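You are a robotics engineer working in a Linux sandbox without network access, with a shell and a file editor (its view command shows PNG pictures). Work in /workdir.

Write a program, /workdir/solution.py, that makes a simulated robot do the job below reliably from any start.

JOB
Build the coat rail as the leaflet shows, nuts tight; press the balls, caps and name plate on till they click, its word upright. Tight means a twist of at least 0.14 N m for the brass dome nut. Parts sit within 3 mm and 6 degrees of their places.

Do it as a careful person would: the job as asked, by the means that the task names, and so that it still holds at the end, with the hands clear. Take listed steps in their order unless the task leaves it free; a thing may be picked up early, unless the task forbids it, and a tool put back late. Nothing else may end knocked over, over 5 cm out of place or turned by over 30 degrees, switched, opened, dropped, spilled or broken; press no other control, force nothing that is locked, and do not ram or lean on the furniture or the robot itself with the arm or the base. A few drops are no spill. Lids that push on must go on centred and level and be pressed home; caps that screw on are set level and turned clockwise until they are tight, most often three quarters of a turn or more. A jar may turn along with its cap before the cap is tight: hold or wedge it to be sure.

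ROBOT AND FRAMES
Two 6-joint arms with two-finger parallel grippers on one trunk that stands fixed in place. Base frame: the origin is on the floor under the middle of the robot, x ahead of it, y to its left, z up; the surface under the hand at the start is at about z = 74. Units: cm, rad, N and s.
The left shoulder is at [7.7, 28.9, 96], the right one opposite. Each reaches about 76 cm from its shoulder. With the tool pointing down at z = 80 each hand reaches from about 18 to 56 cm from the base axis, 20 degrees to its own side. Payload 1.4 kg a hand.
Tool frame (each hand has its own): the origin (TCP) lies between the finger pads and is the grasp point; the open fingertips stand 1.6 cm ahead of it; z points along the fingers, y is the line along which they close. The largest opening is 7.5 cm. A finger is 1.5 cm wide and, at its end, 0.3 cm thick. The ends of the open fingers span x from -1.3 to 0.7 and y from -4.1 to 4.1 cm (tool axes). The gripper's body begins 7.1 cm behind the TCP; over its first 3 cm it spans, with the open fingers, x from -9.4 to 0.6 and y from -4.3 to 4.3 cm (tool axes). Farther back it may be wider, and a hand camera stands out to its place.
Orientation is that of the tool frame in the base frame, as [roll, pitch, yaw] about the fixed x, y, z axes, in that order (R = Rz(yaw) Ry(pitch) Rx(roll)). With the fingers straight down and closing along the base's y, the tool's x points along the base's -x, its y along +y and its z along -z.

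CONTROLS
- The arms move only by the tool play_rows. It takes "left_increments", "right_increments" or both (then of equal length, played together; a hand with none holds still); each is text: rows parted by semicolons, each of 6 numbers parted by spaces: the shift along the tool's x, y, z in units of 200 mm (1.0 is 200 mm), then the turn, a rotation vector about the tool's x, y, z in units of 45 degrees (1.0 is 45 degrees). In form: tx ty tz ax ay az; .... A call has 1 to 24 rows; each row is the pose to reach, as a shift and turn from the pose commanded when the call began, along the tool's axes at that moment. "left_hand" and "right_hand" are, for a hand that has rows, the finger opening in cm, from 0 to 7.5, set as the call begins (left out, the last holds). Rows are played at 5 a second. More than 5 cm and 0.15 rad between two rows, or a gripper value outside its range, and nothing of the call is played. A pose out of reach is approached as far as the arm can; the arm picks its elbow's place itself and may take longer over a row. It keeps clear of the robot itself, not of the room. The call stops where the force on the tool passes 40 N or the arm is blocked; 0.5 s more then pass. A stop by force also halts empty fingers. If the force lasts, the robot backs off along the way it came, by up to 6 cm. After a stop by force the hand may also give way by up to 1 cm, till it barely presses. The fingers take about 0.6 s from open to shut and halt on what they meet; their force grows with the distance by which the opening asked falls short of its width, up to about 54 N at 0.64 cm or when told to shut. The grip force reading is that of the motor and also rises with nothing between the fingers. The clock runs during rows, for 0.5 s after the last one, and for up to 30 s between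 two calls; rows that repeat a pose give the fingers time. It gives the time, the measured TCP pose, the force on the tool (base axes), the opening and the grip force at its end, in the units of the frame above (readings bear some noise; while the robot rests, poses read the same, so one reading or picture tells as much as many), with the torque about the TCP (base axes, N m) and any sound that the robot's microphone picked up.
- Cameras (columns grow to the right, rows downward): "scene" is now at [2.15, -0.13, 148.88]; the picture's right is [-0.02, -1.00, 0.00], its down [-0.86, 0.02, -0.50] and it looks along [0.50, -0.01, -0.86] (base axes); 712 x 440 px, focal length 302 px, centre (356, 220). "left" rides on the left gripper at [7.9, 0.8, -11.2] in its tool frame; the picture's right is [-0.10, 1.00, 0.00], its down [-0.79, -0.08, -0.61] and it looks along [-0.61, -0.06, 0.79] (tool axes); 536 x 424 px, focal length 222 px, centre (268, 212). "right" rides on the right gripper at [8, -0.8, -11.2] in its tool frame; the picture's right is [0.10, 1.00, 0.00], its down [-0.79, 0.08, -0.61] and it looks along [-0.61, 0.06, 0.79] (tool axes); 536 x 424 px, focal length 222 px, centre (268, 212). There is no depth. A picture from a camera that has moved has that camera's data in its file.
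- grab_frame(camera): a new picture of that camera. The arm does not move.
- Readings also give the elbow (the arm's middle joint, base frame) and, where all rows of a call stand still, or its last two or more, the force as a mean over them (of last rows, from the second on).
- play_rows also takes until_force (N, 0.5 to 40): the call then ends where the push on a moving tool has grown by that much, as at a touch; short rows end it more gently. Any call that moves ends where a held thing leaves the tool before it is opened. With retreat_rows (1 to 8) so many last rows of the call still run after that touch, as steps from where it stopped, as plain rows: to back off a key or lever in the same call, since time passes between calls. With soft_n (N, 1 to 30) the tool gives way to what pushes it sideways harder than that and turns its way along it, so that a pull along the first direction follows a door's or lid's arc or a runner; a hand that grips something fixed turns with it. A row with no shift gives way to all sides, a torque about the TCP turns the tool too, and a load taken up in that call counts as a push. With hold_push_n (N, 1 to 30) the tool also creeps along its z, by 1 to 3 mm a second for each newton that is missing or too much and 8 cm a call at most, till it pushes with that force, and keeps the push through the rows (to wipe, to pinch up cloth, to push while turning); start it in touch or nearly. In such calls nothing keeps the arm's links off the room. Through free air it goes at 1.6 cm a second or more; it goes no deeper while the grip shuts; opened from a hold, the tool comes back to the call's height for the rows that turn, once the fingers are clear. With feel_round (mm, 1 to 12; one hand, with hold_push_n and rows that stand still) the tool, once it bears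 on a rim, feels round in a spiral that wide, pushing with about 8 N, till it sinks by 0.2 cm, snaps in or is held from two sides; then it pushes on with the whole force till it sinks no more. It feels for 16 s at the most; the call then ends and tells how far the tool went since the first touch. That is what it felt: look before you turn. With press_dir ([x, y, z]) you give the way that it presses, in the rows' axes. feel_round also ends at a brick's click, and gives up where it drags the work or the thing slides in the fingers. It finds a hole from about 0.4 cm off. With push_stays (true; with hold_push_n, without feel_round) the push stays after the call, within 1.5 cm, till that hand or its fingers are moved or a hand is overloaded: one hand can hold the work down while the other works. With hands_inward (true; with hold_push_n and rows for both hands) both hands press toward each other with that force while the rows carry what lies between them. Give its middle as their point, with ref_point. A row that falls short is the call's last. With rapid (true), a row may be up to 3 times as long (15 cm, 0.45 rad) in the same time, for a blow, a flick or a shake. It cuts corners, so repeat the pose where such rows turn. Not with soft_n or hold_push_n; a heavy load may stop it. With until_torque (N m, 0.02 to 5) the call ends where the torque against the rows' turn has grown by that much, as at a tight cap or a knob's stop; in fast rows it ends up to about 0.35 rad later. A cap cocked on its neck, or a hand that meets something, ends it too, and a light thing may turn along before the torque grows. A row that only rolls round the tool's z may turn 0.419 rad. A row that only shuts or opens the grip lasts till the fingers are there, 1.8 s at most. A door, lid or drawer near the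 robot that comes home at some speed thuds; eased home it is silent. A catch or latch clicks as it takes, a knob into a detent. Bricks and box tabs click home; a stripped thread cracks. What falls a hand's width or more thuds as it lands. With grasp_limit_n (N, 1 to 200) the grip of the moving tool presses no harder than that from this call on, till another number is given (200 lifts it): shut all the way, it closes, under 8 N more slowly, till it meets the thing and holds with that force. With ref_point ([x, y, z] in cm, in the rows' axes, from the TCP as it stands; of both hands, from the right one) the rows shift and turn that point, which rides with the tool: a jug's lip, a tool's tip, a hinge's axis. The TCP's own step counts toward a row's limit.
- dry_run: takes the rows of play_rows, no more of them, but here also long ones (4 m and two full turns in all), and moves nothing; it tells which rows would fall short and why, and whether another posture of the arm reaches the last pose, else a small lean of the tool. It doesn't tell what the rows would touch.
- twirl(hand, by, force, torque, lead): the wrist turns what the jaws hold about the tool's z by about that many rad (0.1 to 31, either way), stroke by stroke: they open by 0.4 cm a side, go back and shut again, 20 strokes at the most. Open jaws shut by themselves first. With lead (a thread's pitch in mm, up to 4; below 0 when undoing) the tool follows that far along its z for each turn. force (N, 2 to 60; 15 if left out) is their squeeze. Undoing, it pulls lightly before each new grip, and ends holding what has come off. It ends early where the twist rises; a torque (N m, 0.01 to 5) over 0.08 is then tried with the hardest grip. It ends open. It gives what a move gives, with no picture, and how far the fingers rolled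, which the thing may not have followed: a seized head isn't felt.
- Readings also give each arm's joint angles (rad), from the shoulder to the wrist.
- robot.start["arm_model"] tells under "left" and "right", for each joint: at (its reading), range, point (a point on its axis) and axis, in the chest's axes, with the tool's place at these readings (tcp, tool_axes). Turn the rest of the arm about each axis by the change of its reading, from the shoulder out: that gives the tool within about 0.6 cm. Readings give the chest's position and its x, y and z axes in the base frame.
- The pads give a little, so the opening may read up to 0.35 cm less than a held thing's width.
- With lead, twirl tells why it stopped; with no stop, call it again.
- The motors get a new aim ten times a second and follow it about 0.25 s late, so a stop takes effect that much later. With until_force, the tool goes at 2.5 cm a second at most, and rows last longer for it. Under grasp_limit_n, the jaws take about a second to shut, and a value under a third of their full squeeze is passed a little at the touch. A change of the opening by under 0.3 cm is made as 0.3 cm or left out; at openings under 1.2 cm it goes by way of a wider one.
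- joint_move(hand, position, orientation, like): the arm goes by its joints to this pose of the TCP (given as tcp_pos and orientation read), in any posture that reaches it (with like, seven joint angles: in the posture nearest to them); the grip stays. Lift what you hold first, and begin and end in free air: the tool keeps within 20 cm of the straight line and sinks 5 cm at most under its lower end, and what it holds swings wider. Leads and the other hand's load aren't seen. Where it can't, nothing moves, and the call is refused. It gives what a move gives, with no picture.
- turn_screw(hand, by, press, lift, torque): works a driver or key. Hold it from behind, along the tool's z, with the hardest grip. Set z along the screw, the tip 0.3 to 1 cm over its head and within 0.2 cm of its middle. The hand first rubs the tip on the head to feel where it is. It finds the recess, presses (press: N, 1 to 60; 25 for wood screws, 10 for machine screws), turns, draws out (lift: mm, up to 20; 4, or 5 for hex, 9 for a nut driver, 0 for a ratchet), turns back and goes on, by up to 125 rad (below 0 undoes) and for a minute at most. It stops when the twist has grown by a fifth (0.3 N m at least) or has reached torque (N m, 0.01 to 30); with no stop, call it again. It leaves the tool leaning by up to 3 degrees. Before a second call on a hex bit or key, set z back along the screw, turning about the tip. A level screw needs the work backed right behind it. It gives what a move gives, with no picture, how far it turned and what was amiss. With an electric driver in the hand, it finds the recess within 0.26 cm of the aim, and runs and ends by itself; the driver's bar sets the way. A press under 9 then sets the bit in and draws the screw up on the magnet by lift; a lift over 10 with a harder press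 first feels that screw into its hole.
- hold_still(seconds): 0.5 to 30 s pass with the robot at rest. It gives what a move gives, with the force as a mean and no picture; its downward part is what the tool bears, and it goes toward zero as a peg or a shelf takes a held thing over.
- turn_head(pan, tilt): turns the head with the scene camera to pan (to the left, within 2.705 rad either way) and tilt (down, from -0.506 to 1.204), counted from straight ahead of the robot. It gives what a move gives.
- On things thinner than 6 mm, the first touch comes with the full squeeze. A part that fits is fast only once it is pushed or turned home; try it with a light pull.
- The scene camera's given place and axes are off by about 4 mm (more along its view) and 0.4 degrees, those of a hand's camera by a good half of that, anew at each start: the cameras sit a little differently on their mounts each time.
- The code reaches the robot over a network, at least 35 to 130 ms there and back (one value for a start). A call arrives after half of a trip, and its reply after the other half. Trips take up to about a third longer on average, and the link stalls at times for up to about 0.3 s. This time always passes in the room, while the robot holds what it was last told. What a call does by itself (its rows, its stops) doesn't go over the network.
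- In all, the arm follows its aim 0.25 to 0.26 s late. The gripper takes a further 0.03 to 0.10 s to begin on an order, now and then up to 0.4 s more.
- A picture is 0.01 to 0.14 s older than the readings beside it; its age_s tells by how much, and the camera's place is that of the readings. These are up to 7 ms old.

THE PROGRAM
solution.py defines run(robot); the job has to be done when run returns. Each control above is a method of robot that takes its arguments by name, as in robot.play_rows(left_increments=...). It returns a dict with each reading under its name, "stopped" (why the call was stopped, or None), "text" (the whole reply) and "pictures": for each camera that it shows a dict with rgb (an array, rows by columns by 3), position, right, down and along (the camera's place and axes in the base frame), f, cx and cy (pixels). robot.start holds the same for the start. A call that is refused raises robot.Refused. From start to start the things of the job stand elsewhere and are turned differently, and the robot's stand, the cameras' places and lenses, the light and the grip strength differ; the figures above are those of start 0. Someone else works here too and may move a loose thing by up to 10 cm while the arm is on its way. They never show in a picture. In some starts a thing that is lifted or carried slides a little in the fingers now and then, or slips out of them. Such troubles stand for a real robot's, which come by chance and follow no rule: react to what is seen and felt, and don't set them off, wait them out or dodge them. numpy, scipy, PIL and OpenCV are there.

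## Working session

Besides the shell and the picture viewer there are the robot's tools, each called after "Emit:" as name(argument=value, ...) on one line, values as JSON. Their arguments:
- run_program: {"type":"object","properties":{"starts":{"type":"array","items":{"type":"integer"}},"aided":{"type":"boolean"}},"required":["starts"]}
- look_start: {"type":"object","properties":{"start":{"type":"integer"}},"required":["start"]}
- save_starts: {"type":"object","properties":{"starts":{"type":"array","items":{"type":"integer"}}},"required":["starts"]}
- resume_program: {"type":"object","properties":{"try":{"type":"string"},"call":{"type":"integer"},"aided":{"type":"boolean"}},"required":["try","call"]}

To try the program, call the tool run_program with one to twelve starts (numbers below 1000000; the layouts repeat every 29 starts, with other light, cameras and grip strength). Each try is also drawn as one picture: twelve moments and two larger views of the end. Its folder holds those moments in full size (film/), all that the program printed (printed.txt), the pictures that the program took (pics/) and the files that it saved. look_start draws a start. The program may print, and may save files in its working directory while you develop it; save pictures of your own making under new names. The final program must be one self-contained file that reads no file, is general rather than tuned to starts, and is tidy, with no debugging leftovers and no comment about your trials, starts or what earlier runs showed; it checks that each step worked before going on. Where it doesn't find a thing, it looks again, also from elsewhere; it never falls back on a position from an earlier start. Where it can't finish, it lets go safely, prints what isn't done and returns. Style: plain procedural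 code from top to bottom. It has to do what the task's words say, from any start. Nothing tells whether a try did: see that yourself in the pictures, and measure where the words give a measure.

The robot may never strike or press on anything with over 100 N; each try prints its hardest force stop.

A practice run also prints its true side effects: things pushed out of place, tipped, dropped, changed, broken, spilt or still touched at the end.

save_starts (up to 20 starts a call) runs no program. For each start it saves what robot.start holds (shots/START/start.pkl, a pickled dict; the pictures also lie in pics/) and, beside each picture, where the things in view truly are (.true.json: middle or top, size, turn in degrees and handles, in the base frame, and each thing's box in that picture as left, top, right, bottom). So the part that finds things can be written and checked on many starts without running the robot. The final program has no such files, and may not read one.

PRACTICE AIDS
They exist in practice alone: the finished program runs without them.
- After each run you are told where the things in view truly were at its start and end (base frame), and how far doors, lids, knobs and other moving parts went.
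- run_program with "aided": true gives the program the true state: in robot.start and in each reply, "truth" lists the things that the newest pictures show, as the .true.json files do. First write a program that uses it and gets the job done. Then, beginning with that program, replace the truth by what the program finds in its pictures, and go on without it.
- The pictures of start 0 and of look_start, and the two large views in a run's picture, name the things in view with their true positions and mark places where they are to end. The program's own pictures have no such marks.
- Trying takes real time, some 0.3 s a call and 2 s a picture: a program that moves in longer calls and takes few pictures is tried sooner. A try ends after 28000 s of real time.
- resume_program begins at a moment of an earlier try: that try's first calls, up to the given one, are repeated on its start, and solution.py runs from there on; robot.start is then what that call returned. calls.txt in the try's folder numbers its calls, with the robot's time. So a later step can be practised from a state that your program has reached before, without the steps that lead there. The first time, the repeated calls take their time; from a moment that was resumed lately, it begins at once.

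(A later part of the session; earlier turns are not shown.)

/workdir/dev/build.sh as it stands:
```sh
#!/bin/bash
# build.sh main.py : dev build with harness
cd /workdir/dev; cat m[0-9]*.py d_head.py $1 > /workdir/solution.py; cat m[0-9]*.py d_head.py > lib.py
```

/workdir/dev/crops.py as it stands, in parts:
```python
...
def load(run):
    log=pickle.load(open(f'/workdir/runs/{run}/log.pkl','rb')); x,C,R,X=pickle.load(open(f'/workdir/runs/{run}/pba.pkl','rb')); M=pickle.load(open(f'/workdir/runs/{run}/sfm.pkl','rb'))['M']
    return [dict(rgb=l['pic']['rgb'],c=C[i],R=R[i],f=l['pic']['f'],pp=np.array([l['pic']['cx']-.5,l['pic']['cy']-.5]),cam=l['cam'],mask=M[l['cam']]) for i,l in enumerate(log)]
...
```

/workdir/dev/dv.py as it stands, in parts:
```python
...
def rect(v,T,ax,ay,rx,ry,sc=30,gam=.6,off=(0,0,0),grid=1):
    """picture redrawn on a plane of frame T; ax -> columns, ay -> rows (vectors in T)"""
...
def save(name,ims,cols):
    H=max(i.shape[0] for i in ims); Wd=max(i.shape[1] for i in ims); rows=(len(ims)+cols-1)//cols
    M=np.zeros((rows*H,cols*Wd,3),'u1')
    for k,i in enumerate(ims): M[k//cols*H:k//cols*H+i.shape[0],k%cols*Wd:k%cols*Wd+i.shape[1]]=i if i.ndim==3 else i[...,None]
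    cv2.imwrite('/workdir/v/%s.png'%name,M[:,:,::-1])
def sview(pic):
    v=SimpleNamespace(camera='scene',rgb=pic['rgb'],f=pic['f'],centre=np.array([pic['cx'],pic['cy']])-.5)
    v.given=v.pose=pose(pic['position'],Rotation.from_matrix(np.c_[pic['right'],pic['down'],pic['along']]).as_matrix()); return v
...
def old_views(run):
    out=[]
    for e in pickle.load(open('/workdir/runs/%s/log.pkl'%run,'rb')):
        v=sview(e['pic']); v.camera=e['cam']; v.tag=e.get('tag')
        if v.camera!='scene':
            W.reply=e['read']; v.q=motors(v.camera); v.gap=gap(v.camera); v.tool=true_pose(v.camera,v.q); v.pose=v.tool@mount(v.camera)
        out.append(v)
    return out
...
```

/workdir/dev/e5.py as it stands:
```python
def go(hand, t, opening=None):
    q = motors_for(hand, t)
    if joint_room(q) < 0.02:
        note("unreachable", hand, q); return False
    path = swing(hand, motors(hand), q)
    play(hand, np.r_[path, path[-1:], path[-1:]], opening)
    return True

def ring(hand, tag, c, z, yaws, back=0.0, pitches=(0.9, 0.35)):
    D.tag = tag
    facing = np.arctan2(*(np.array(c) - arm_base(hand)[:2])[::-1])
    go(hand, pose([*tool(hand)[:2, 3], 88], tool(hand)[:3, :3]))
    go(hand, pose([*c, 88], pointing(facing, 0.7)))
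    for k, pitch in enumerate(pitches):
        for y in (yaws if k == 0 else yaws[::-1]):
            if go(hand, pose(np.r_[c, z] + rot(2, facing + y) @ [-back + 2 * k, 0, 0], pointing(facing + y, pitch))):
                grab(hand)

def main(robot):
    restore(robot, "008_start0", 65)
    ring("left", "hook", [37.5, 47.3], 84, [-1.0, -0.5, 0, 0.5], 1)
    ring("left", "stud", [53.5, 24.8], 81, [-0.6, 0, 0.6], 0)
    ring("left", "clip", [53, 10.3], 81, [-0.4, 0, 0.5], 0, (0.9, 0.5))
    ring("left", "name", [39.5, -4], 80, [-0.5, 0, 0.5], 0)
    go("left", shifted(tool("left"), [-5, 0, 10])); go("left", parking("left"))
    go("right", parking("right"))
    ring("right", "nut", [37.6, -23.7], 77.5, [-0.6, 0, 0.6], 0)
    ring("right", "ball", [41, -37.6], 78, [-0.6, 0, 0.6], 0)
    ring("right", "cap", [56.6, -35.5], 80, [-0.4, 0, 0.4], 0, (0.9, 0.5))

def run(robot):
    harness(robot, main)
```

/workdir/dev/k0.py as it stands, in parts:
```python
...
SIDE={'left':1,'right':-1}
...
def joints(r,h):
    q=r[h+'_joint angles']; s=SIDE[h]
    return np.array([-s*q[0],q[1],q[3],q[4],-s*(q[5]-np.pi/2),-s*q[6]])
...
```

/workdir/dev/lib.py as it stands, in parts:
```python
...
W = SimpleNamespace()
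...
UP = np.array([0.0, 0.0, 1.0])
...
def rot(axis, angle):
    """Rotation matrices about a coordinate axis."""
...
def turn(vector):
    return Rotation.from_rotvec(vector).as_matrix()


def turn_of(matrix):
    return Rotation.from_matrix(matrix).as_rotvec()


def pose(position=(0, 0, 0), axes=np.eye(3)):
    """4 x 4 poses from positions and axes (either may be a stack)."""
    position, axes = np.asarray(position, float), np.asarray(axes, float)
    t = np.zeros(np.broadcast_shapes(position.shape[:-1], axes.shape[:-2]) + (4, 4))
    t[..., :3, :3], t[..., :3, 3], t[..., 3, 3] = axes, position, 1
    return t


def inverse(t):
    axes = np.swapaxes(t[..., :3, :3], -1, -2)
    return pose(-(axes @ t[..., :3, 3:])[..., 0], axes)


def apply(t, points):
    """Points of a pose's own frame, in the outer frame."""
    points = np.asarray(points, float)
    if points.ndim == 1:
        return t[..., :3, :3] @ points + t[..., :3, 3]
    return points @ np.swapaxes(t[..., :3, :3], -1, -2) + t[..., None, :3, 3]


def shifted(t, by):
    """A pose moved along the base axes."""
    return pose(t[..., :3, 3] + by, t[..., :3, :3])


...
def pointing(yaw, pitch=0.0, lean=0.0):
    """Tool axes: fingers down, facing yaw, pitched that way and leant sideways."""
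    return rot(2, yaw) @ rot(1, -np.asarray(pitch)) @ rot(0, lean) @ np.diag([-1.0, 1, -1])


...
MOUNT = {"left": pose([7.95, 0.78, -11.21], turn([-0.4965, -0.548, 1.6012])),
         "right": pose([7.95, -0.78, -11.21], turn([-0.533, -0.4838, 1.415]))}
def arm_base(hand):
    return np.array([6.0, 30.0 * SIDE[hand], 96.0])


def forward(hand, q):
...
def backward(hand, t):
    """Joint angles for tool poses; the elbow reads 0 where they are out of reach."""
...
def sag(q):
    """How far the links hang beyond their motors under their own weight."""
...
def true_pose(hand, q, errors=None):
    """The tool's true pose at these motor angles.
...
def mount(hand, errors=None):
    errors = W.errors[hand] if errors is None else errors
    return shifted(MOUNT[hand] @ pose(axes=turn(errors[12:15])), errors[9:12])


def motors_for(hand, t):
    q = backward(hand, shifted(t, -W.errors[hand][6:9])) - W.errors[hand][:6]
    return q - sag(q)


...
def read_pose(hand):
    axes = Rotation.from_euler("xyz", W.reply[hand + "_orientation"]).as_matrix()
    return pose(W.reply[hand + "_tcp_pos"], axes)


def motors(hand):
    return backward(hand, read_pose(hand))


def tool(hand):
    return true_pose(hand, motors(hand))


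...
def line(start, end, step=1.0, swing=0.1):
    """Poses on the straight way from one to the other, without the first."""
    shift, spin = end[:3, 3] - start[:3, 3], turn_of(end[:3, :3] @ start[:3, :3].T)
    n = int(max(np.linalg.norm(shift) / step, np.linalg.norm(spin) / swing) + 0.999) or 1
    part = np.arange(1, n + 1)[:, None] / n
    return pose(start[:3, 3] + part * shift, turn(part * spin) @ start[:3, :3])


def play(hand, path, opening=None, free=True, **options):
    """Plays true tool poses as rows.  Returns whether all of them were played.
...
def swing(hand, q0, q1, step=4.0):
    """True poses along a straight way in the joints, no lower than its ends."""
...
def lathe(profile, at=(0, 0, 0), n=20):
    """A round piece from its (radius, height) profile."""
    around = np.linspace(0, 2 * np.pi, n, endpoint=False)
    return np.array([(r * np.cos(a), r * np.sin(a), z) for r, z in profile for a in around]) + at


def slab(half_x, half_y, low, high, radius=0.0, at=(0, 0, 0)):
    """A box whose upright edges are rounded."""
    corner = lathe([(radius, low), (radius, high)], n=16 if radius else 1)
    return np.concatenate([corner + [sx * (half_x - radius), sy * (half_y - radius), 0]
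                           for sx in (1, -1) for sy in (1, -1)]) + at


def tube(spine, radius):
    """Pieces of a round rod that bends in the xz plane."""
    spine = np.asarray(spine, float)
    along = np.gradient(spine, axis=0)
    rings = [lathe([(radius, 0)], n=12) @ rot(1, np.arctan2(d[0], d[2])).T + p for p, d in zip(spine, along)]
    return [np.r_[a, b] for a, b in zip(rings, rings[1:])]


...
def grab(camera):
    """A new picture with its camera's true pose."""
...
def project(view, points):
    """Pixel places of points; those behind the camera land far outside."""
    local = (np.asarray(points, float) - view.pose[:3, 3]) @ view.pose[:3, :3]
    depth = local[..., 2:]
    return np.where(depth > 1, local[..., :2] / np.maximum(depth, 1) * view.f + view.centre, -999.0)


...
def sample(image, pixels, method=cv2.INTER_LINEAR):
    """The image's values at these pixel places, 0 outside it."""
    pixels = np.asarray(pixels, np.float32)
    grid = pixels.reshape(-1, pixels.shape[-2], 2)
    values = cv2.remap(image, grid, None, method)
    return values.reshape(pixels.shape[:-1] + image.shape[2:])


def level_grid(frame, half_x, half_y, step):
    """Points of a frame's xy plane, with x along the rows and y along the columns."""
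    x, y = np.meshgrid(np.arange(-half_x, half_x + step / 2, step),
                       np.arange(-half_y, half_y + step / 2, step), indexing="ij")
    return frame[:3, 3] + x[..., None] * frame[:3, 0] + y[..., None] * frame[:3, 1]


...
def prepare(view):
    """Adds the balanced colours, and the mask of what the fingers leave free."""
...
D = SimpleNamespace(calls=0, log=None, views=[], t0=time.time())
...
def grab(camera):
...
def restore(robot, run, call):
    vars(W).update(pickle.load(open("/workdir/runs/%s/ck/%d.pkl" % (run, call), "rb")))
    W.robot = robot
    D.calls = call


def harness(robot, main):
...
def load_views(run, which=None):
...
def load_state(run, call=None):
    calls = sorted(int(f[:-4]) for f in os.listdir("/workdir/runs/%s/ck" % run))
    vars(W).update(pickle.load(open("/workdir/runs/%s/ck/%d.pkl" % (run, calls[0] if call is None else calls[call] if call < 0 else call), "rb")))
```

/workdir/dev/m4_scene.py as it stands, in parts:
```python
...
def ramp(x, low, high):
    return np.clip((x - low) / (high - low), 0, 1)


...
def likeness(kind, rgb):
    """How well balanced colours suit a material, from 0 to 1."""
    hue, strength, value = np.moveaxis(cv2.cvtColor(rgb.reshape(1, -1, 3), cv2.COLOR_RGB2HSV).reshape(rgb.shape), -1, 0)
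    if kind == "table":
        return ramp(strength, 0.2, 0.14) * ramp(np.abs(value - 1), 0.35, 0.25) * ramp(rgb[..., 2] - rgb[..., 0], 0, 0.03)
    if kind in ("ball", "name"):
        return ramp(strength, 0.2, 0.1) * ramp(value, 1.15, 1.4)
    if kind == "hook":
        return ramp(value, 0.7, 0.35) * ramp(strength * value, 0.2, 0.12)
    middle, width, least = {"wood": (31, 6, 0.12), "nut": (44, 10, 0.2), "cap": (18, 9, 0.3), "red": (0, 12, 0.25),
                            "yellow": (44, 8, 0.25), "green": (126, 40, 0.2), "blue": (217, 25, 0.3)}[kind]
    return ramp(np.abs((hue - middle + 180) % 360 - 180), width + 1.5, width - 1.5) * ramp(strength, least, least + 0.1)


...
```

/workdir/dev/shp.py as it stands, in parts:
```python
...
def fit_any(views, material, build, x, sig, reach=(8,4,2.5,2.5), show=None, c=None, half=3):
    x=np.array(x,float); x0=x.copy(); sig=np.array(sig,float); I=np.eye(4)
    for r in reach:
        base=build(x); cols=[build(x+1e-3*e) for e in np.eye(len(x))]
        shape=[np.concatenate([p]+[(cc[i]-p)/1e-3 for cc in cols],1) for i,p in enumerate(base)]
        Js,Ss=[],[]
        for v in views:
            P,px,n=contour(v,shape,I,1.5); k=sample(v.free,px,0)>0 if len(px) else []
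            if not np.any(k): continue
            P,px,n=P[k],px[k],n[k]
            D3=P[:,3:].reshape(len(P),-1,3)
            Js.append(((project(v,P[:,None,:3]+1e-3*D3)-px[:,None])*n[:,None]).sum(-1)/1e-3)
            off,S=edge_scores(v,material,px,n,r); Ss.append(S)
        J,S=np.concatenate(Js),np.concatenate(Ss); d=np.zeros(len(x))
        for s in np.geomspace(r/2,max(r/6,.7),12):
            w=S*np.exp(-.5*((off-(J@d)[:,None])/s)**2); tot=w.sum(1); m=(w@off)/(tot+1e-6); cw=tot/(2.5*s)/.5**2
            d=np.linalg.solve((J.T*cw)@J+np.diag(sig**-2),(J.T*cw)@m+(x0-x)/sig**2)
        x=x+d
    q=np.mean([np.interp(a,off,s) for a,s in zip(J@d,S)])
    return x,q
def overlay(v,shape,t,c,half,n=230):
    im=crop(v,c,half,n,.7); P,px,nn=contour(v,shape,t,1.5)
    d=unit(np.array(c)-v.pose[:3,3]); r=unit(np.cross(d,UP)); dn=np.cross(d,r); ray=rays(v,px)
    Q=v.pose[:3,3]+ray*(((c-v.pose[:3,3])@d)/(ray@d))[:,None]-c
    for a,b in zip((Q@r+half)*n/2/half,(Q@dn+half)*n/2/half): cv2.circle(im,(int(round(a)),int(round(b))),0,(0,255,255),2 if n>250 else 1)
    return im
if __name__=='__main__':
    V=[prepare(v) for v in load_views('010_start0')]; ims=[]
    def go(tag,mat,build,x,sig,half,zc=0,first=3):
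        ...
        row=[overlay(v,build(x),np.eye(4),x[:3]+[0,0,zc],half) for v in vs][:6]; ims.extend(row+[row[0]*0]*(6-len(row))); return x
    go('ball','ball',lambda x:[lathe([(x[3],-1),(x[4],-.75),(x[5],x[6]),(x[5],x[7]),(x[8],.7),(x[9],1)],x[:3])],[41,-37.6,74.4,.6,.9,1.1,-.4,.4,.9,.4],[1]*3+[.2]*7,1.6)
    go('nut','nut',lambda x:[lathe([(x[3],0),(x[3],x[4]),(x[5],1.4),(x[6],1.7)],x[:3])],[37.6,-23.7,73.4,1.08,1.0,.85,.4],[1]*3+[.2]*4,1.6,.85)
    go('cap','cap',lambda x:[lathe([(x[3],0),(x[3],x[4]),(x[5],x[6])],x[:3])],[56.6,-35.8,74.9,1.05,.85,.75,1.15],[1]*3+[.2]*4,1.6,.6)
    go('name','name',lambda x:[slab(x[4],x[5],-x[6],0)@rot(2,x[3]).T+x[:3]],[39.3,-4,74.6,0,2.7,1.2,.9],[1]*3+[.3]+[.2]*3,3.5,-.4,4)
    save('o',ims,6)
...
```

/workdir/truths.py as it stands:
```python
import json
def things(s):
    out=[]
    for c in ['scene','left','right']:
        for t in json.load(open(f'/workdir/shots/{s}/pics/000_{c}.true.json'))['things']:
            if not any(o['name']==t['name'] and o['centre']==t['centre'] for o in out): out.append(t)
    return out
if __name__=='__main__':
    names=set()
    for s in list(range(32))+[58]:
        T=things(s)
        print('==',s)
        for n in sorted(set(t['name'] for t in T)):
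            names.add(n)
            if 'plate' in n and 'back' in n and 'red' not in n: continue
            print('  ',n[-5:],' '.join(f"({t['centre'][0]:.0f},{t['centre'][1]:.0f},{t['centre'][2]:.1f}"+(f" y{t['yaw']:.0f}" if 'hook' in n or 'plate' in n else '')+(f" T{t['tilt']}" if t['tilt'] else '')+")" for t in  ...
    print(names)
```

```bash
cd /workdir/dev; export OMP_NUM_THREADS=1 OPENBLAS_NUM_THREADS=1; cat > t2.py <<'E'
from dv import *
import json
load_state('008_start0')
for v in load_views('010_start0')[::1]:
    j=json.load(open(v.file[:-3]+'json'))
    if 'k' not in dir(): print(j); k=1
    P=pose(j['position'],Rotation.from_matrix(np.c_[j['right'],j['down'],j['along']]).as_matrix())
    d=inverse(forward(v.camera,v.q)@MOUNT[v.camera])@P
    if v.tag in('ball','cap','nut'): print(v.camera,v.tag,v.q.round(1),d[:3,3].round(2),np.degrees(turn_of(d[:3,:3])).round(2),np.degrees(sag(v.q)).round(2))
E
python3 t2.py
```

```text
{'position': [25.46, 55.14, 85.78], 'right': [0.5232, 0.8449, 0.1112], 'down': [-0.0673, -0.0891, 0.9938], 'along': [0.8495, -0.5275, 0.0103], 'f': 222.2, 'cx': 268.0, 'cy': 212.0, 'age_s': 0.037}
right nut [ 0.4  0.4  2.6 -0.5  0.6  0.6] [-0.06  0.06  0.08] [-0.04 -0.03 -0.05] [ 0.    0.4   0.24  0.4  -0.28  0.  ]
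right nut [-0.1  0.4  2.6 -0.5 -0.6 -0.6] [-0.08  0.04 -0.04] [ 0.01  0.02 -0.02] [0.   0.4  0.24 0.39 0.28 0.  ]
right nut [ 0.2  0.5  2.1  0.3 -0.2 -0.5] [-0.11  0.04 -0.08] [ 0.07 -0.01 -0.01] [0.   0.47 0.31 0.23 0.15 0.  ]
right nut [0.2 0.5 2.1 0.3 0.  0. ] [-0.11  0.03 -0.08] [ 0.03 -0.07 -0.02] [ 0.    0.47  0.31  0.26 -0.01  0.  ]
right nut [0.2 0.5 2.1 0.3 0.2 0.6] [-0.09  0.08  0.02] [-0.09 -0.1  -0.08] [ 0.    0.47  0.31  0.23 -0.15  0.  ]
right ball [-0.   0.4  2.5 -0.4  0.6  0.6] [-0.05  0.04  0.1 ] [-0.09 -0.02 -0.06] [ 0.    0.43  0.26  0.4  -0.28  0.  ]
right ball [-0.2  0.4  2.6 -0.7  0.   0. ] [-0.15  0.09  0.08] [-0.01  0.05 -0.07] [ 0.    0.41  0.25  0.5  -0.02  0.  ]
right ball [-0.4  0.4  2.5 -0.4 -0.6 -0.5] [-0.08  0.07 -0.03] [ 0.07 -0.06 -0.08] [0.   0.43 0.26 0.4  0.27 0.  ]
right ball [-0.2  0.6  1.9  0.4 -0.2 -0.5] [-0.08  0.04 -0.07] [ 0.05 -0.06 -0.04] [0.   0.5  0.32 0.23 0.14 0.  ]
right ball [-0.2  0.6  1.9  0.4  0.   0. ] [-0.09  0.08  0.  ] [ 0.01 -0.03 -0.08] [ 0.    0.51  0.33  0.26 -0.02  0.  ]
right ball [-0.2  0.6  1.9  0.4  0.2  0.6] [-0.05  0.09  0.05] [-0.08 -0.15 -0.01] [ 0.    0.51  0.32  0.23 -0.15  0.  ]
right cap [-0.   0.7  1.8 -0.2  0.4  0.4] [-0.12  0.02  0.1 ] [-0.09  0.08 -0.05] [ 0.    0.56  0.35  0.46 -0.19  0.  ]
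right cap [-0.1  0.7  1.9 -0.3  0.   0. ] [-0.13  0.06  0.03] [-0.    0.12 -0.02] [ 0.    0.55  0.35  0.5  -0.01  0.  ]
right cap [-0.2  0.7  1.8 -0.2 -0.4 -0.3] [-0.1   0.06  0.03] [ 0.07 -0.01 -0.02] [0.   0.56 0.35 0.46 0.18 0.  ]
right cap [-0.1  0.9  1.2  0.6 -0.2 -0.3] [-0.12  0.07 -0.02] [-0.01 -0.   -0.06] [0.   0.63 0.38 0.31 0.14 0.  ]
right cap [-0.1  0.9  1.2  0.6  0.   0. ] [-0.08  0.08  0.  ] [-0.02 -0.05 -0.06] [ 0.    0.63  0.39  0.33 -0.01  0.  ]
right cap [-0.1  0.9  1.2  0.6  0.2  0.4] [-0.11  0.08  0.05] [-0.03 -0.04 -0.09] [ 0.    0.63  0.38  0.31 -0.15  0.  ]
```

```bash
cd /workdir/dev; export OMP_NUM_THREADS=1 OPENBLAS_NUM_THREADS=1; cat k0.py | head -40; cat > t2.py <<'E'
from dv import *
load_state('008_start0')
L=pickle.load(open('/workdir/runs/006_start0/log.pkl','rb'))
for h in SIDE:
    A,B,C=[],[],[]
    for e in L:
        if e['cam']!=h: continue
        W.reply=e['read']; A.append(motors(h)); B.append(np.array(e['read'][h+'_joint angles'])[[0,1,3,4,5,6]]); C.append(sview(e['pic']).pose)
    A,B,C=map(np.array,(A,B,C))
    r=least_squares(lambda x:np.r_[(lambda d:np.c_[d[:,:3,3],15*turn_of(d[:,:3,:3])].ravel())(inverse(forward(h,A)@MOUNT[h]@pose(x[:3],turn(x[3:])))@C)],np.zeros(6))
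    print(h,r.x,r.fun.reshape(-1,6).std(0))
    Q=backward(h,C@inverse(MOUNT[h]@pose(r.x[:3],turn(r.x[3:]))))
    for j in range(6):
        p=np.polyfit(B[:,j],A[:,j],1); s=np.sign(p[0])
        print(j,p,'pose-joint %.2f cam-joint %.2f cam-pose %.2f mrad'%(1e3*(A[:,j]-s*B[:,j]).std(),1e3*(Q[:,j]-s*B[:,j]).std(),1e3*(Q[:,j]-A[:,j]).std()))
E
python3 t2.py
```

```text
import numpy as np, pickle, time, os, sys, cv2
from scipy.spatial.transform import Rotation as Rot
SIDE={'left':1,'right':-1}
LO=np.array([-2.5,-1.53,0.035,-1.535,-1.53,-2.059]); HI=np.array([2.5,2.05,3.05,1.535,1.53,2.059])
def rot(ax,a):
    a=np.asarray(a,float); c,s=np.cos(a),np.sin(a); M=np.zeros(a.shape+(3,3)); i,j=(ax+1)%3,(ax+2)%3
    M[...,ax,ax]=1; M[...,i,i]=c; M[...,j,j]=c; M[...,i,j]=-s; M[...,j,i]=s
    return M
def joints(r,h):
    q=r[h+'_joint angles']; s=SIDE[h]
    return np.array([-s*q[0],q[1],q[3],q[4],-s*(q[5]-np.pi/2),-s*q[6]])
def fk(h,a):
    a=np.asarray(a,float)
    R=rot(2,a[...,0]); p=np.array([6,30*SIDE[h],96.])+R@[2.,0,0]
    R=R@rot(1,a[...,1]); p=p+R@[0,0,26.4]
    R=R@rot(1,a[...,2]); p=p+R@[-6,0,24.5]
    R=R@rot(1,a[...,3]); p=p+R@[0,0,7.4]
    R=R@rot(0,a[...,4])@rot(2,a[...,5])
    return p+R@[4.4,0,16.63],R
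def ik(h,p,R):
    W=p-R@[4.4,0,16.63]-[6,30*SIDE[h],96.]
    az=np.arctan2(W[...,1],W[...,0]); M=rot(2,-az)@R
    t=np.arctan2(M[...,0,2],M[...,2,2])%(2*np.pi); b5=-np.arcsin(np.clip(M[...,1,2],-1,1)); b6=np.arctan2(M[...,1,0],M[...,1,1])
    x=np.hypot(W[...,0],W[...,1])-2-7.4*np.sin(t); z=W[...,2]-7.4*np.cos(t)
    L1,L2=26.4,np.hypot(6,24.5)
    c=(x*x+z*z-L1*L1-L2*L2)/(2*L1*L2); e=np.arccos(np.clip(c,-1,1))
    q2=np.arctan2(x,z)-np.arctan2(L2*np.sin(e),L1+L2*np.cos(e)); q3=e+np.arctan2(6,24.5)
    a=np.stack([az,q2,q3,t-q2-q3,b5,b6],-1)
    return a,(c<0.995)&np.all((a>LO)&(a<HI),-1)
def pose(r,h):
    return np.array(r[h+'_tcp_pos'],float), Rot.from_euler('xyz',r[h+'_orientation']).as_matrix()
def down(yaw=0,pitch=0):
    return rot(2,yaw)@rot(1,-pitch)@np.diag([-1.,1,-1])
STD=('clock','left_','right_','chest','head pan','left joints allow','right joints allow')
def extra(r): return [l for l in r['text'].split('\n') if not l.startswith(STD)]
def rows_text(p0,R0,poses):
    return ';'.join(' '.join('%.5f'%x for x in np.r_[R0.T@(p-p0)/20,Rot.from_matrix(R0.T@R).as_rotvec()/(np.pi/4)]) for p,R in poses)
left [ 0.107 -0.037  0.033 -0.001  0.    -0.   ] [0.043 0.084 0.069 0.016 0.014 0.012]
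0 [-1.  0.] pose-joint 0.72 cam-joint 2.05 cam-pose 2.12 mrad
1 [ 1.001 -0.   ] pose-joint 0.64 cam-joint 2.78 cam-pose 2.88 mrad
2 [ 1.001 -0.001] pose-joint 1.19 cam-joint 4.50 cam-pose 4.33 mrad
3 [1. 0.] pose-joint 1.01 cam-joint 2.80 cam-pose 2.76 mrad
4 [-1.001  1.572] pose-joint 1.01 cam-joint 0.84 cam-pose 1.13 mrad
5 [-1.  0.] pose-joint 1.01 cam-joint 2.03 cam-pose 2.06 mrad
right [-0.071  0.05  -0.037  0.    -0.    -0.   ] [0.035 0.068 0.048 0.018 0.016 0.011]
0 [ 1. -0.] pose-joint 0.79 cam-joint 1.13 cam-pose 1.09 mrad
1 [ 1.001 -0.   ] pose-joint 1.08 cam-joint 1.88 cam-pose 1.87 mrad
2 [ 1.001 -0.002] pose-joint 1.62 cam-joint 3.87 cam-pose 3.72 mrad
3 [0.999 0.001] pose-joint 1.43 cam-joint 1.81 cam-pose 1.83 mrad
4 [ 0.999 -1.569] pose-joint 0.79 cam-joint 0.80 cam-pose 0.82 mrad
5 [1. 0.] pose-joint 0.89 cam-joint 1.03 cam-pose 1.26 mrad
```

```bash
cd /workdir/dev; export OMP_NUM_THREADS=1 OPENBLAS_NUM_THREADS=1; cat > t2.py <<'E'
from dv import *
from k0 import joints
load_state('008_start0')
for run in ('006_start0','006_start58'):
  L=pickle.load(open('/workdir/runs/%s/log.pkl'%run,'rb'))
  for h in SIDE:
    A,B,C=[],[],[]
    for e in L:
        if e['cam']!=h: continue
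        W.reply=e['read']; A.append(read_pose(h)); B.append(forward(h,joints(e['read'],h))); C.append(sview(e['pic']).pose@inverse(MOUNT[h]))
    A,B,C=map(np.array,(A,B,C))
    for n,(P,Q) in dict(pose_joint=(A,B),cam_joint=(C,B),cam_pose=(C,A)).items():
      for base in (0,1):
        def f(x):
            d=inverse(pose(base*x[6:9],turn(base*x[9:]))@Q@pose(x[:3],turn(x[3:6])))@P
            return np.c_[d[:,:3,3],10*turn_of(d[:,:3,:3])].ravel()
        r=least_squares(f,np.zeros(12)); print(run[-2:],h,n,r.fun.reshape(-1,6).std(0)*[10,10,10,100,100,100],'mm,mrad',r.x[6:9])
E
python3 t2.py
```

```text
t0 left pose_joint [0.315 0.342 0.246 1.138 0.974 1.061] mm,mrad [0. 0. 0.]
t0 left pose_joint [0.318 0.298 0.247 1.122 0.969 1.065] mm,mrad [ 0.013 -0.027  0.029]
t0 left cam_joint [0.974 0.513 0.384 1.135 1.248 0.941] mm,mrad [0. 0. 0.]
t0 left cam_joint [0.331 0.284 0.229 0.929 1.092 0.884] mm,mrad [ 0.144 -0.026  0.024]
t0 left cam_pose [0.914 0.463 0.386 1.    1.092 0.64 ] mm,mrad [0. 0. 0.]
t0 left cam_pose [0.138 0.144 0.15  0.756 0.844 0.59 ] mm,mrad [ 0.131  0.001 -0.005]
t0 right pose_joint [0.269 0.278 0.258 1.052 0.986 0.876] mm,mrad [0. 0. 0.]
t0 right pose_joint [0.27  0.269 0.246 1.1   1.049 0.886] mm,mrad [ 0.031  0.013 -0.008]
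t0 right cam_joint [0.933 0.541 0.38  1.202 1.545 0.767] mm,mrad [0. 0. 0.]
t0 right cam_joint [0.312 0.299 0.325 1.168 1.407 0.748] mm,mrad [ 0.031 -0.16   0.046]
t0 right cam_pose [0.893 0.396 0.294 1.047 1.203 0.662] mm,mrad [0. 0. 0.]
t0 right cam_pose [0.199 0.209 0.213 0.88  0.919 0.609] mm,mrad [ 0.    -0.174  0.054]
58 left pose_joint [0.275 0.299 0.237 0.831 1.063 1.093] mm,mrad [0. 0. 0.]
58 left pose_joint [0.272 0.297 0.238 0.842 1.052 1.098] mm,mrad [ 0.011 -0.022 -0.   ]
58 left cam_joint [0.854 0.706 0.464 0.866 1.093 0.946] mm,mrad [0. 0. 0.]
58 left cam_joint [0.307 0.299 0.262 0.873 1.081 0.949] mm,mrad [ 0.137 -0.028 -0.007]
58 left cam_pose [0.843 0.677 0.357 0.849 0.864 0.885] mm,mrad [0. 0. 0.]
58 left cam_pose [0.172 0.153 0.174 0.765 0.823 0.86 ] mm,mrad [ 0.126 -0.006 -0.007]
58 right pose_joint [0.265 0.294 0.252 0.79  0.978 1.014] mm,mrad [0. 0. 0.]
58 right pose_joint [0.255 0.29  0.235 0.819 1.043 1.007] mm,mrad [-0.037 -0.072 -0.008]
58 right cam_joint [0.644 0.544 0.395 0.838 0.973 0.814] mm,mrad [0. 0. 0.]
58 right cam_joint [0.271 0.291 0.278 0.755 1.09  0.833] mm,mrad [-0.08  -0.19   0.064]
58 right cam_pose [0.67  0.48  0.284 0.83  0.696 0.751] mm,mrad [0. 0. 0.]
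58 right cam_pose [0.157 0.206 0.173 0.787 0.677 0.746] mm,mrad [-0.043 -0.118  0.072]
```

```bash
cd /workdir/dev; export OMP_NUM_THREADS=1 OPENBLAS_NUM_THREADS=1; python3 - <<'E'
s=open('e5.py').read()
s=s[:s.index('def ring')]+'''
def main(robot):
    restore(robot, "008_start0", 65)
    T = pose([52, 14, 86], pointing(-0.33, 0.5))
    go("left", shifted(T, [0, 0, 4])); go("left", T)
    q0 = motors_for("left", T)
    for j, amp, name in ((0, 0.002, "az"), (4, 0.006, "lean"), (5, 0.02, "roll")):
        D.tag = name
        for k in ([0, 1, 2, 3, 4, 5, 6, 7, 6, 5, 4, 3, 2, 1, 0, -1, -2, -1, 0, 1, 2] if j == 0 else [0, 2, 4, 6, 4, 2, 0, -2, -4, -2, 0]):
            q = q0.copy(); q[j] += amp * k
            play("left", [true_pose("left", q)], free=False); grab("left")
    for name, step, rep in (("fast", 4.0, 0), ("slow", 0.5, 0)):
        D.tag = name
        for d in (0.1, -0.1, 0.25, -0.25, 0.04, -0.04):
            q = q0.copy(); q[0] += d
            play("left", swing("left", q0, q), free=False)
            play("left", swing("left", q, q0, step), free=False); grab("left")
    D.tag = "vert"
    for d in (3, 6, 3, 6):
        play("left", line(T, shifted(T, [0, 0, d]), 2), free=False)
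        play("left", line(shifted(T, [0, 0, d]), T, 1), free=False); grab("left")

def run(robot):
    harness(robot, main)
'''
open('e6.py','w').write(s)
E
./build.sh e6.py
```

```text
(no output)
```

Emit:
resume_program(try="008_start0", call=65)

```text
start 0: the program ran to its end; ended at 176 s after 139 calls; force stops 0; side effects: none; picture: runs/011_start0/film.png
truly, at the start (base frame, cm): red back plate middle [40.7, 13.0, 75.7], turned -90.0 degrees; swan neck hook middle [48.6, 45.2, 77.3], turned 95.0 degrees; yellow back plate middle [40.7, 26.9, 75.7], turned -90.0 degrees; swan neck hook middle [66.1, 22.2, 77.3], turned -37.0 degrees; green back plate middle [40.7, 5.9, 75.7], turned -90.0 degrees; swan neck hook middle [47.9, 52.4, 77.3], turned 115.0 degrees; blue back plate middle [40.7, 19.9, 75.7], turned -90.0 degrees; swan neck hook middle [38.1, 47.3, 77.3], turned -8.0 degrees; brass dome nut middle [35.5, 3.9, 75.1], turned 83.0 degrees; white ball middle [55.3, -29.9, 75.9], turned 141.0 degrees; brass dome nut middle [38.0, -23.7, 74.9], turned -32.0 degrees; white ball middle [41.4, -37.6, 75.0], turned -2.0 degrees; brass dome nut middle [64.5, -8.5, 74.9], turned -35.0 degrees; white ball middle [45.9, 8.2, 75.1], turned -93.0 degrees; brass dome nut middle [40.3, 9.9, 75.6], turned 142.0 degrees; white ball middle [67.4, -16.5, 75.0], turned -115.0 degrees
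truly, at the end (base frame, cm): red back plate middle [40.7, 13.0, 75.7], turned -90.0 degrees; yellow back plate middle [40.7, 26.9, 75.7], turned -90.0 degrees; swan neck hook middle [66.1, 22.2, 77.3], turned -37.0 degrees; green back plate middle [40.7, 5.9, 75.7], turned -90.0 degrees; blue back plate middle [40.7, 19.9, 75.7], turned -90.0 degrees; brass dome nut middle [35.5, 3.9, 75.1], turned 83.0 degrees; white ball middle [55.3, -29.9, 75.9], turned 141.0 degrees; brass dome nut middle [38.0, -23.7, 74.9], turned -32.0 degrees; white ball middle [41.4, -37.6, 75.0], turned -2.0 degrees; brass dome nut middle [64.5, -8.5, 74.9], turned -35.0 degrees; white ball middle [45.9, 8.2, 75.1], turned -93.0 degrees; brass dome nut middle [40.3, 9.9, 75.6], turned 142.0 degrees; white ball middle [67.4, -16.5, 75.0], turned -115.0 degrees; copper cover cap middle [57.3, -36.3, 76.3], turned -92.0 degrees; copper cover cap middle [63.2, -25.3, 76.3], turned -92.0 degrees; name plate middle [39.9, -5.2, 74.5], turned -3.0 degrees
```

```bash
cd /workdir/dev; export OMP_NUM_THREADS=1 OPENBLAS_NUM_THREADS=1; cat > t2.py <<'E'
from dv import *
load_state('008_start0')
V=load_views('011_start0')
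F=pose([52.5,14,75.7],rot(2,-.33)); g=level_grid(F,3,6,.05)
def fl(v): return cv2.GaussianBlur(sample(v.rgb,project(v,g),cv2.INTER_CUBIC).astype('f4').mean(2),(0,0),1.5)
ref=fl(V[0]); q0=V[0].q; last=None
for v in V:
    M=np.eye(2,3,dtype='f4'); cc,M=cv2.findTransformECC(ref,fl(v),M,cv2.MOTION_TRANSLATION)
    j=dict(az=0,lean=4,roll=5).get(v.tag,0)
    if v.tag!=last: print('\n',v.tag,end=': '); last=v.tag
    print('(%.1f: %.2f %.2f)'%(1e3*(v.q-q0)[j],M[0,2]*.5,M[1,2]*.5),end=' ')
E
python3 t2.py
```

```text
 az: (0.0: -0.00 -0.00) (0.1: 0.08 0.24) (0.9: 0.38 -0.84) (0.9: 0.39 -0.01) (3.5: 0.90 0.04) (5.2: 0.88 -0.05) (6.7: 0.84 0.05) (7.7: 0.81 -0.36) (7.7: 0.78 -0.32) (3.9: -1.03 -0.34) (1.6: -1.68 -0.39) (-0.3: -1.37 -0.51) (-1.1: -1.77 -0.47) (-1.4: -1.63 -0.49) (-2.8: -1.69 -0.64) (-6.3: -1.70 -0.28) (-10.0: -1.48 -0.50) (-7.0: -0.59 -0.33) (-5.4: 0.22 0.28) (-3.8: 1.16 -0.16) (-1.3: 1.08 -0.30) 
 lean: (-4.9: -0.83 -0.22) (0.7: -1.51 -1.53) (18.2: -0.79 -0.61) (31.2: -0.26 -0.55) (24.0: -0.11 -0.15) (9.6: -0.04 0.10) (-2.7: -0.60 0.10) (-16.7: -0.26 0.24) (-29.0: -0.64 0.13) (-18.4: -1.13 -0.04) (-10.1: -1.38 -0.03) 
 roll: (-1.3: -1.63 -0.07) (35.4: -0.18 -0.65) (74.6: -0.33 -0.08) (116.3: -0.47 -0.05) (78.5: -1.01 0.17) (38.8: -1.04 -0.25) (-1.8: -1.65 -0.51) (-44.6: -1.36 -0.35) (-77.9: -1.53 -0.67) (-44.5: 0.09 -0.41) (-8.4: -0.12 0.46) 
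 fast: (-7.1: 1.01 0.13) (-7.1: -1.11 -0.18) (-5.3: 0.56 -0.53) (-6.7: -1.59 -0.30) (-5.4: -0.71 0.14) (-6.3: 0.11 -0.10) 
 slow: (-8.8: -1.22 -0.14) (-6.7: 0.68 -0.03) (-3.7: -1.47 -0.64) (-5.7: 1.24 -0.15) (-9.4: -1.36 -0.57) (-6.0: 0.98 -0.97) 
 vert: (-7.0: -0.27 -0.48) (-5.9: 0.31 -0.50) (-5.8: 0.25 -0.67) (-6.4: -0.04 -0.92) 
```

```bash
cd /workdir/dev; export OMP_NUM_THREADS=1 OPENBLAS_NUM_THREADS=1; cp /tmp/big.pkl big0.pkl
python3 - <<'E'
s=open('shp.py').read()
s=s.replace('''    x=np.array(x,float); x0=x.copy(); sig=np.array(sig,float); I=np.eye(4)''','''    nx=len(x); x=np.r_[x,[getattr(v,'az',0) for v in views]]; x0=x.copy(); x0[nx:]=0; sig=np.r_[sig,[.002]*len(views)]; I=np.eye(4); b0=build; build=lambda x:b0(x[:nx])''')
s=s.replace("for e in np.eye(len(x))]","for e in np.eye(len(x))[:nx]]")
s=s.replace('''        for v in views:
            P,px''','''        for iv,v in enumerate(views):
            v.az=x[nx+iv]; v.tool=true_pose(v.camera,v.q+[v.az,0,0,0,0,0]); v.pose=v.tool@mount(v.camera)
            P,px''')
s=s.replace('''            Js.append(((project''','''            D3=np.concatenate([D3,-np.cross(UP,P[:,:3]-arm_base(v.camera))[:,None]*np.eye(len(views))[iv][:,None]],1)
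            Js.append(((project''')
s=s.replace("return x,q","return x[:nx],q")
s=s.replace("    V=[prepare(v) for v in load_views('010_start0')]; ims=[]","""    W.errors=pickle.load(open('big0.pkl','rb'))[0]
    V=load_views('010_start0'); ims=[]
    for v in V: v.tool=true_pose(v.camera,v.q); v.pose=v.tool@mount(v.camera); prepare(v)""")
s=s.replace("[41,-37.6,74.4,","[40.8,-37.3,75,").replace("[37.6,-23.7,73.4,","[37.5,-23.3,74,").replace("[56.6,-35.8,74.9,","[56.8,-35.8,75.4,").replace("[39.3,-4,74.6,0,2.7,1.2,.9],[1]*3+[.3]+[.2]*3","[39.2,-4.7,75,0,2.7,1.3,1],[1]*3+[.3]+[.2,.2,.001]")
s=s.replace("""    for v in V:
        if v.tag=='hook': print(v.pose[:3,3])""","""    T=pose([37.7,47.3,74],rot(2,np.radians(-8)))
    save('o2',[rect(v,T,[0,1,0],[0,0,-1],(-5.5,5.5),(-8,2),sc=60,gam=.5) for v in V if v.tag=='hook'][:2],2)""")
open('shp.py','w').write(s)
E
python3 shp.py; cd ..; python3 -c "
import cv2,numpy as np
a=cv2.imread('v/o.png');b=cv2.imread('v/o2.png');a=cv2.resize(a,(1320,880));cv2.imwrite('v/o.png',np.vstack([a,b]))"
```

```text
ball [ 40.83 -37.33  74.84   0.4    1.     1.11  -0.46   0.39   0.98   0.58] 0.38
nut [ 37.37 -23.35  74.     1.05   1.07   0.84   0.23] 0.6
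cap [ 56.59 -35.9   75.29   1.02   0.91   0.81   1.13] 0.56
name [39.09 -4.79 74.92 -0.04  2.77  1.29  1.  ] 0.43
```

View /workdir/v/o.png

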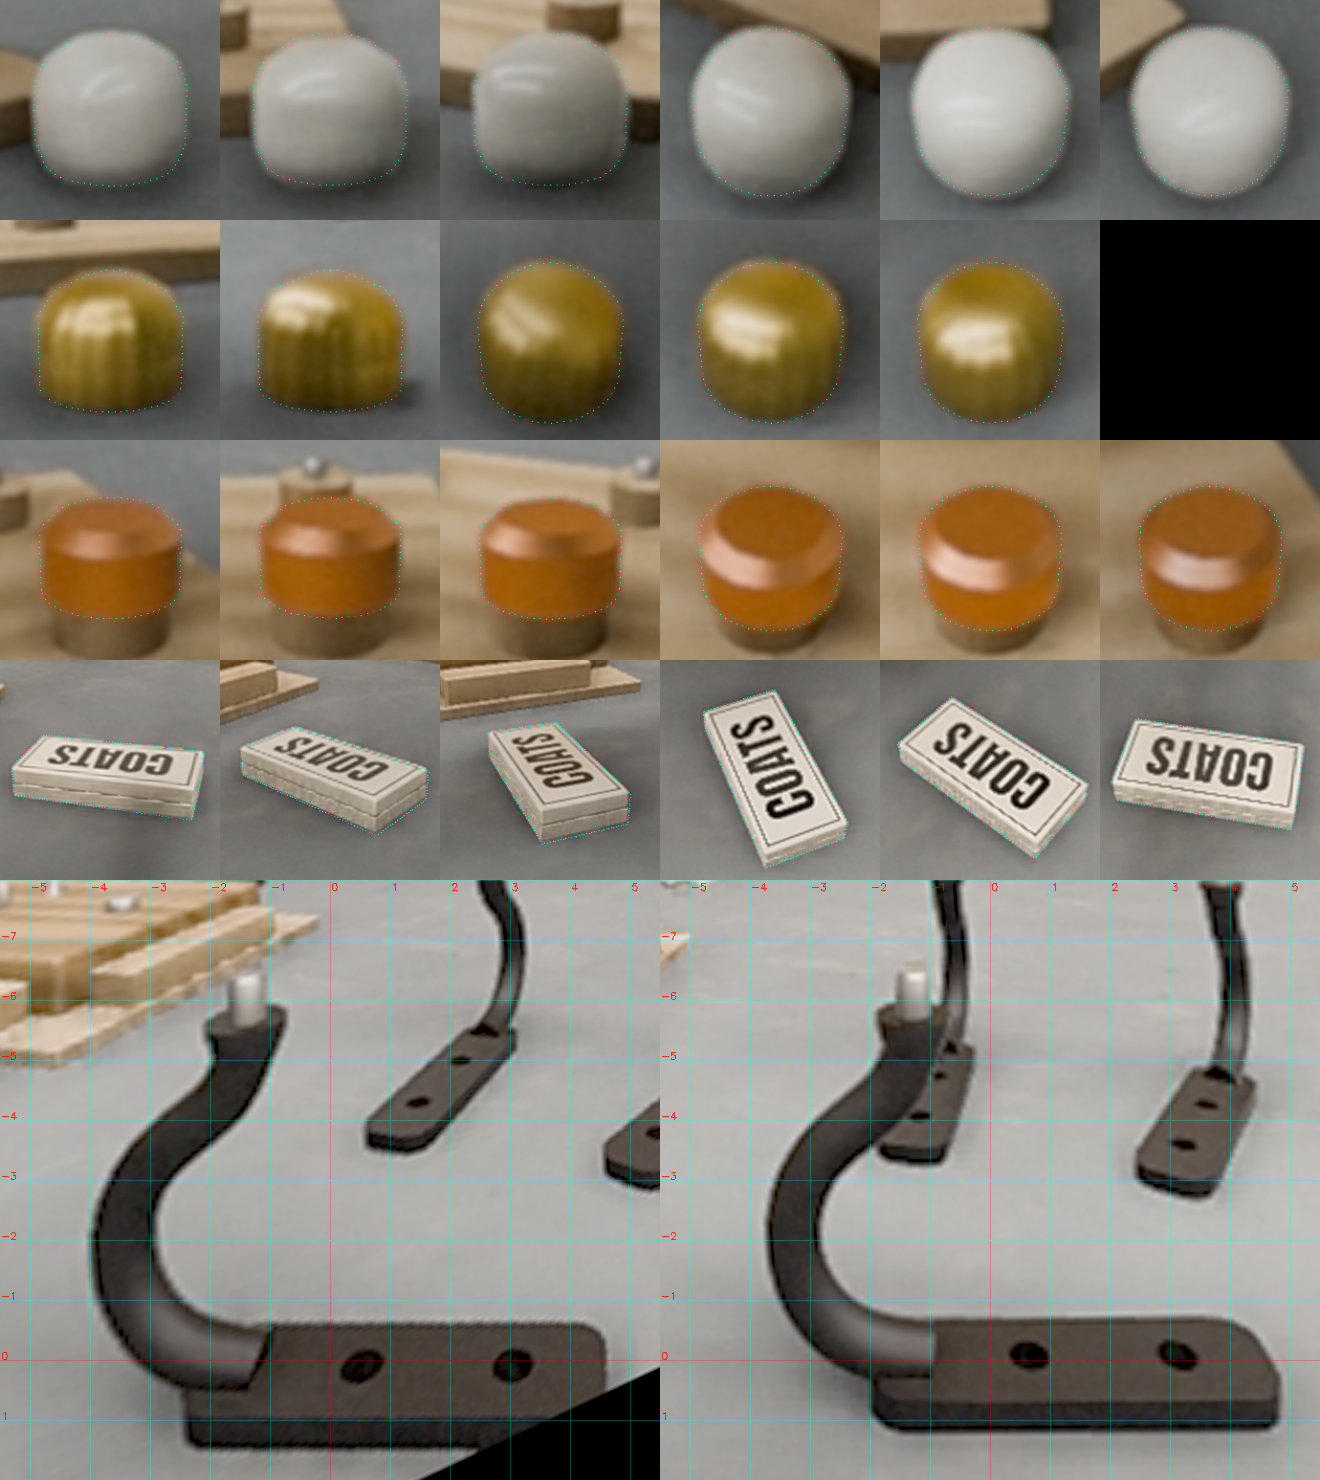

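```bash
cd /workdir/dev; export OMP_NUM_THREADS=1 OPENBLAS_NUM_THREADS=1; python3 - <<'E'
s=open('m4_scene.py').read()
s=s.replace('''    if kind == "hook":''','''    if kind == "steel":
        return ramp(strength, 0.3, 0.18) * ramp(value, 0.3, 0.5)
    if kind == "hook":''')
open('m4_scene.py','w').write(s)
E
./build.sh e5.py; cat > t2.py <<'E'
from shp import *
W.errors=pickle.load(open('big0.pkl','rb'))[0]
V=load_views('010_start0'); A=load_views('008_start0')[1:]+[v for v in old_views('007_start0') if v.tag=='rail']; ims=[]
for v in V+A: v.tool=true_pose(v.camera,v.q); v.pose=v.tool@mount(v.camera); prepare(v)
def go(vs,mat,build,x,sig,half,c,first=4,n=230):
    s0=np.array(sig,float); s0[first:]=1e-3
    x,q=fit_any(vs,mat,build,x,s0,(12,8,6,4))
    x,q=fit_any(vs,mat,build,x,sig,(4,3,2.5,2.5,2.5)); print(mat,x.round(2),round(x[3],4),round(q,2),len(vs))
    c=apply(pose(x[:3],rot(2,x[3])),c)
    row=[overlay(v,build(x),np.eye(4),c,half,n) for v in vs][:6]; ims.extend(row+[row[0]*0]*(6-len(row))); return x
def put(x,pieces): return [p@rot(2,x[3]).T+x[:3] for p in pieces]
def hook(x):
    sp=[(-4.1,0,x[8]),(-4.9,0,x[8]),(x[9],0,.85),(x[10],0,1.6),(x[11],0,2.5),(x[12],0,3.4),(x[13],0,4.1),(x[14],0,4.8),(x[15],0,5.45)]
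    return put(x,[slab(x[4],x[5],0,x[6],x[19],(-1.8,0,0))]+tube(sp,x[7])+[lathe([(x[7],5.4),(x[16],x[17]-.15),(x[16],x[17])],(x[18],0,0))])
H=[v for v in V if v.tag=='hook']
x=go(H,'hook',hook,[38.1,50.4,74,np.radians(82),3.25,.9,.45,.42,.6,-5.8,-6.3,-6.4,-6.1,-5.3,-4.6,-4.4,.6,5.9,-4.4,.5],[1,1,1,.2]+[.2]*16,5,[-2.5,0,3])
xh=x
def near(vs,c,n=8):
    ok=[v for v in vs if sample(v.free,project(v,np.add(c,[[0,0,0],[3,2,0],[-3,-2,0],[3,-2,0],[-3,2,0]])),0).all() and v.camera=='left']
    return sorted(ok,key=lambda v:np.linalg.norm(v.pose[:3,3]-c))[:n]
go(near(A+V,[40.3,19.8,75.7]),'blue',lambda x:put(x,[slab(x[4],x[5],0,.4,x[6])]),[40.2,19.9,75.5,0,3.9,1.7,.6],[1,1,1,.2]+[.2]*3,4.5,[0,0,0])
S=[v for v in V if v.tag in('stud','clip')]
def rail(x):
    P=[]
    for y in (x[4],x[5],-x[5],-x[4]):
        P+=[lathe([(x[8],0),(x[8],x[9]-.1),(x[8]-.08,x[9])],(x[6],y,0)),lathe([(x[10],0),(x[10],x[11]-.1),(x[10]-.08,x[11])],(x[7],y,0))]
    P+=[lathe([(x[13],0),(x[13],x[14])],(0,y,0)) for y in (x[12],-x[12])]+[slab(x[15],x[16],0,x[17],at=(x[18],0,0))]
    return put(x,P)
x=go(S+near(A,[53,0,76],5),'steel',rail,[53.1,10.3,76.45,0,14.5,6.5,1.6,-.75,.25,1.6,.25,1.1,19.1,.55,.35,.6,2,.3,0],[1,1,1,.1]+[.2]*15,4,[0,16,0])
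ims.extend([overlay(v,rail(x),np.eye(4),apply(pose(x[:3]),[0,2.5,0]),5) for v in S[6:12]])
save('o',ims,6)
# holes and pin of the hook, holes of the plate
T=pose(xh[:3],rot(2,xh[3]))
save('o2',[rect(v,T@pose([0,0,xh[6]]),[1,0,0],[0,1,0],(-5.5,2),(-1.5,1.5),sc=60,gam=.4) for v in H[4:7]]+[rect(v,T,[1,0,0],[0,0,-1],(-8,-.5),(-7.5,-4.5),sc=60,gam=.8) for v in H[:3]],3)
a=cv2.imread('../v/o.png');b=cv2.imread('../v/o2.png');cv2.imwrite('../v/o.png',np.vstack([a[:,:1350],b]))
E
python3 t2.py
```

```text
hook [37.6  50.44 73.98  1.43  3.24  0.91  0.43  0.46  0.58 -5.51 -6.09 -6.28 -6.05 -5.43 -4.63 -4.33  0.6   6.   -4.33  0.59] 1.4316 0.6 7
blue [39.92 20.32 75.52 -0.    3.87  1.66  0.68] -0.0008 0.56 8
steel [53.37 10.44 76.28  0.   14.51  6.5   1.73 -0.66  0.26  1.54  0.22  1.05 19.26  0.47  0.48  0.45  1.96  0.39  0.03] 0.0039 0.38 17
```

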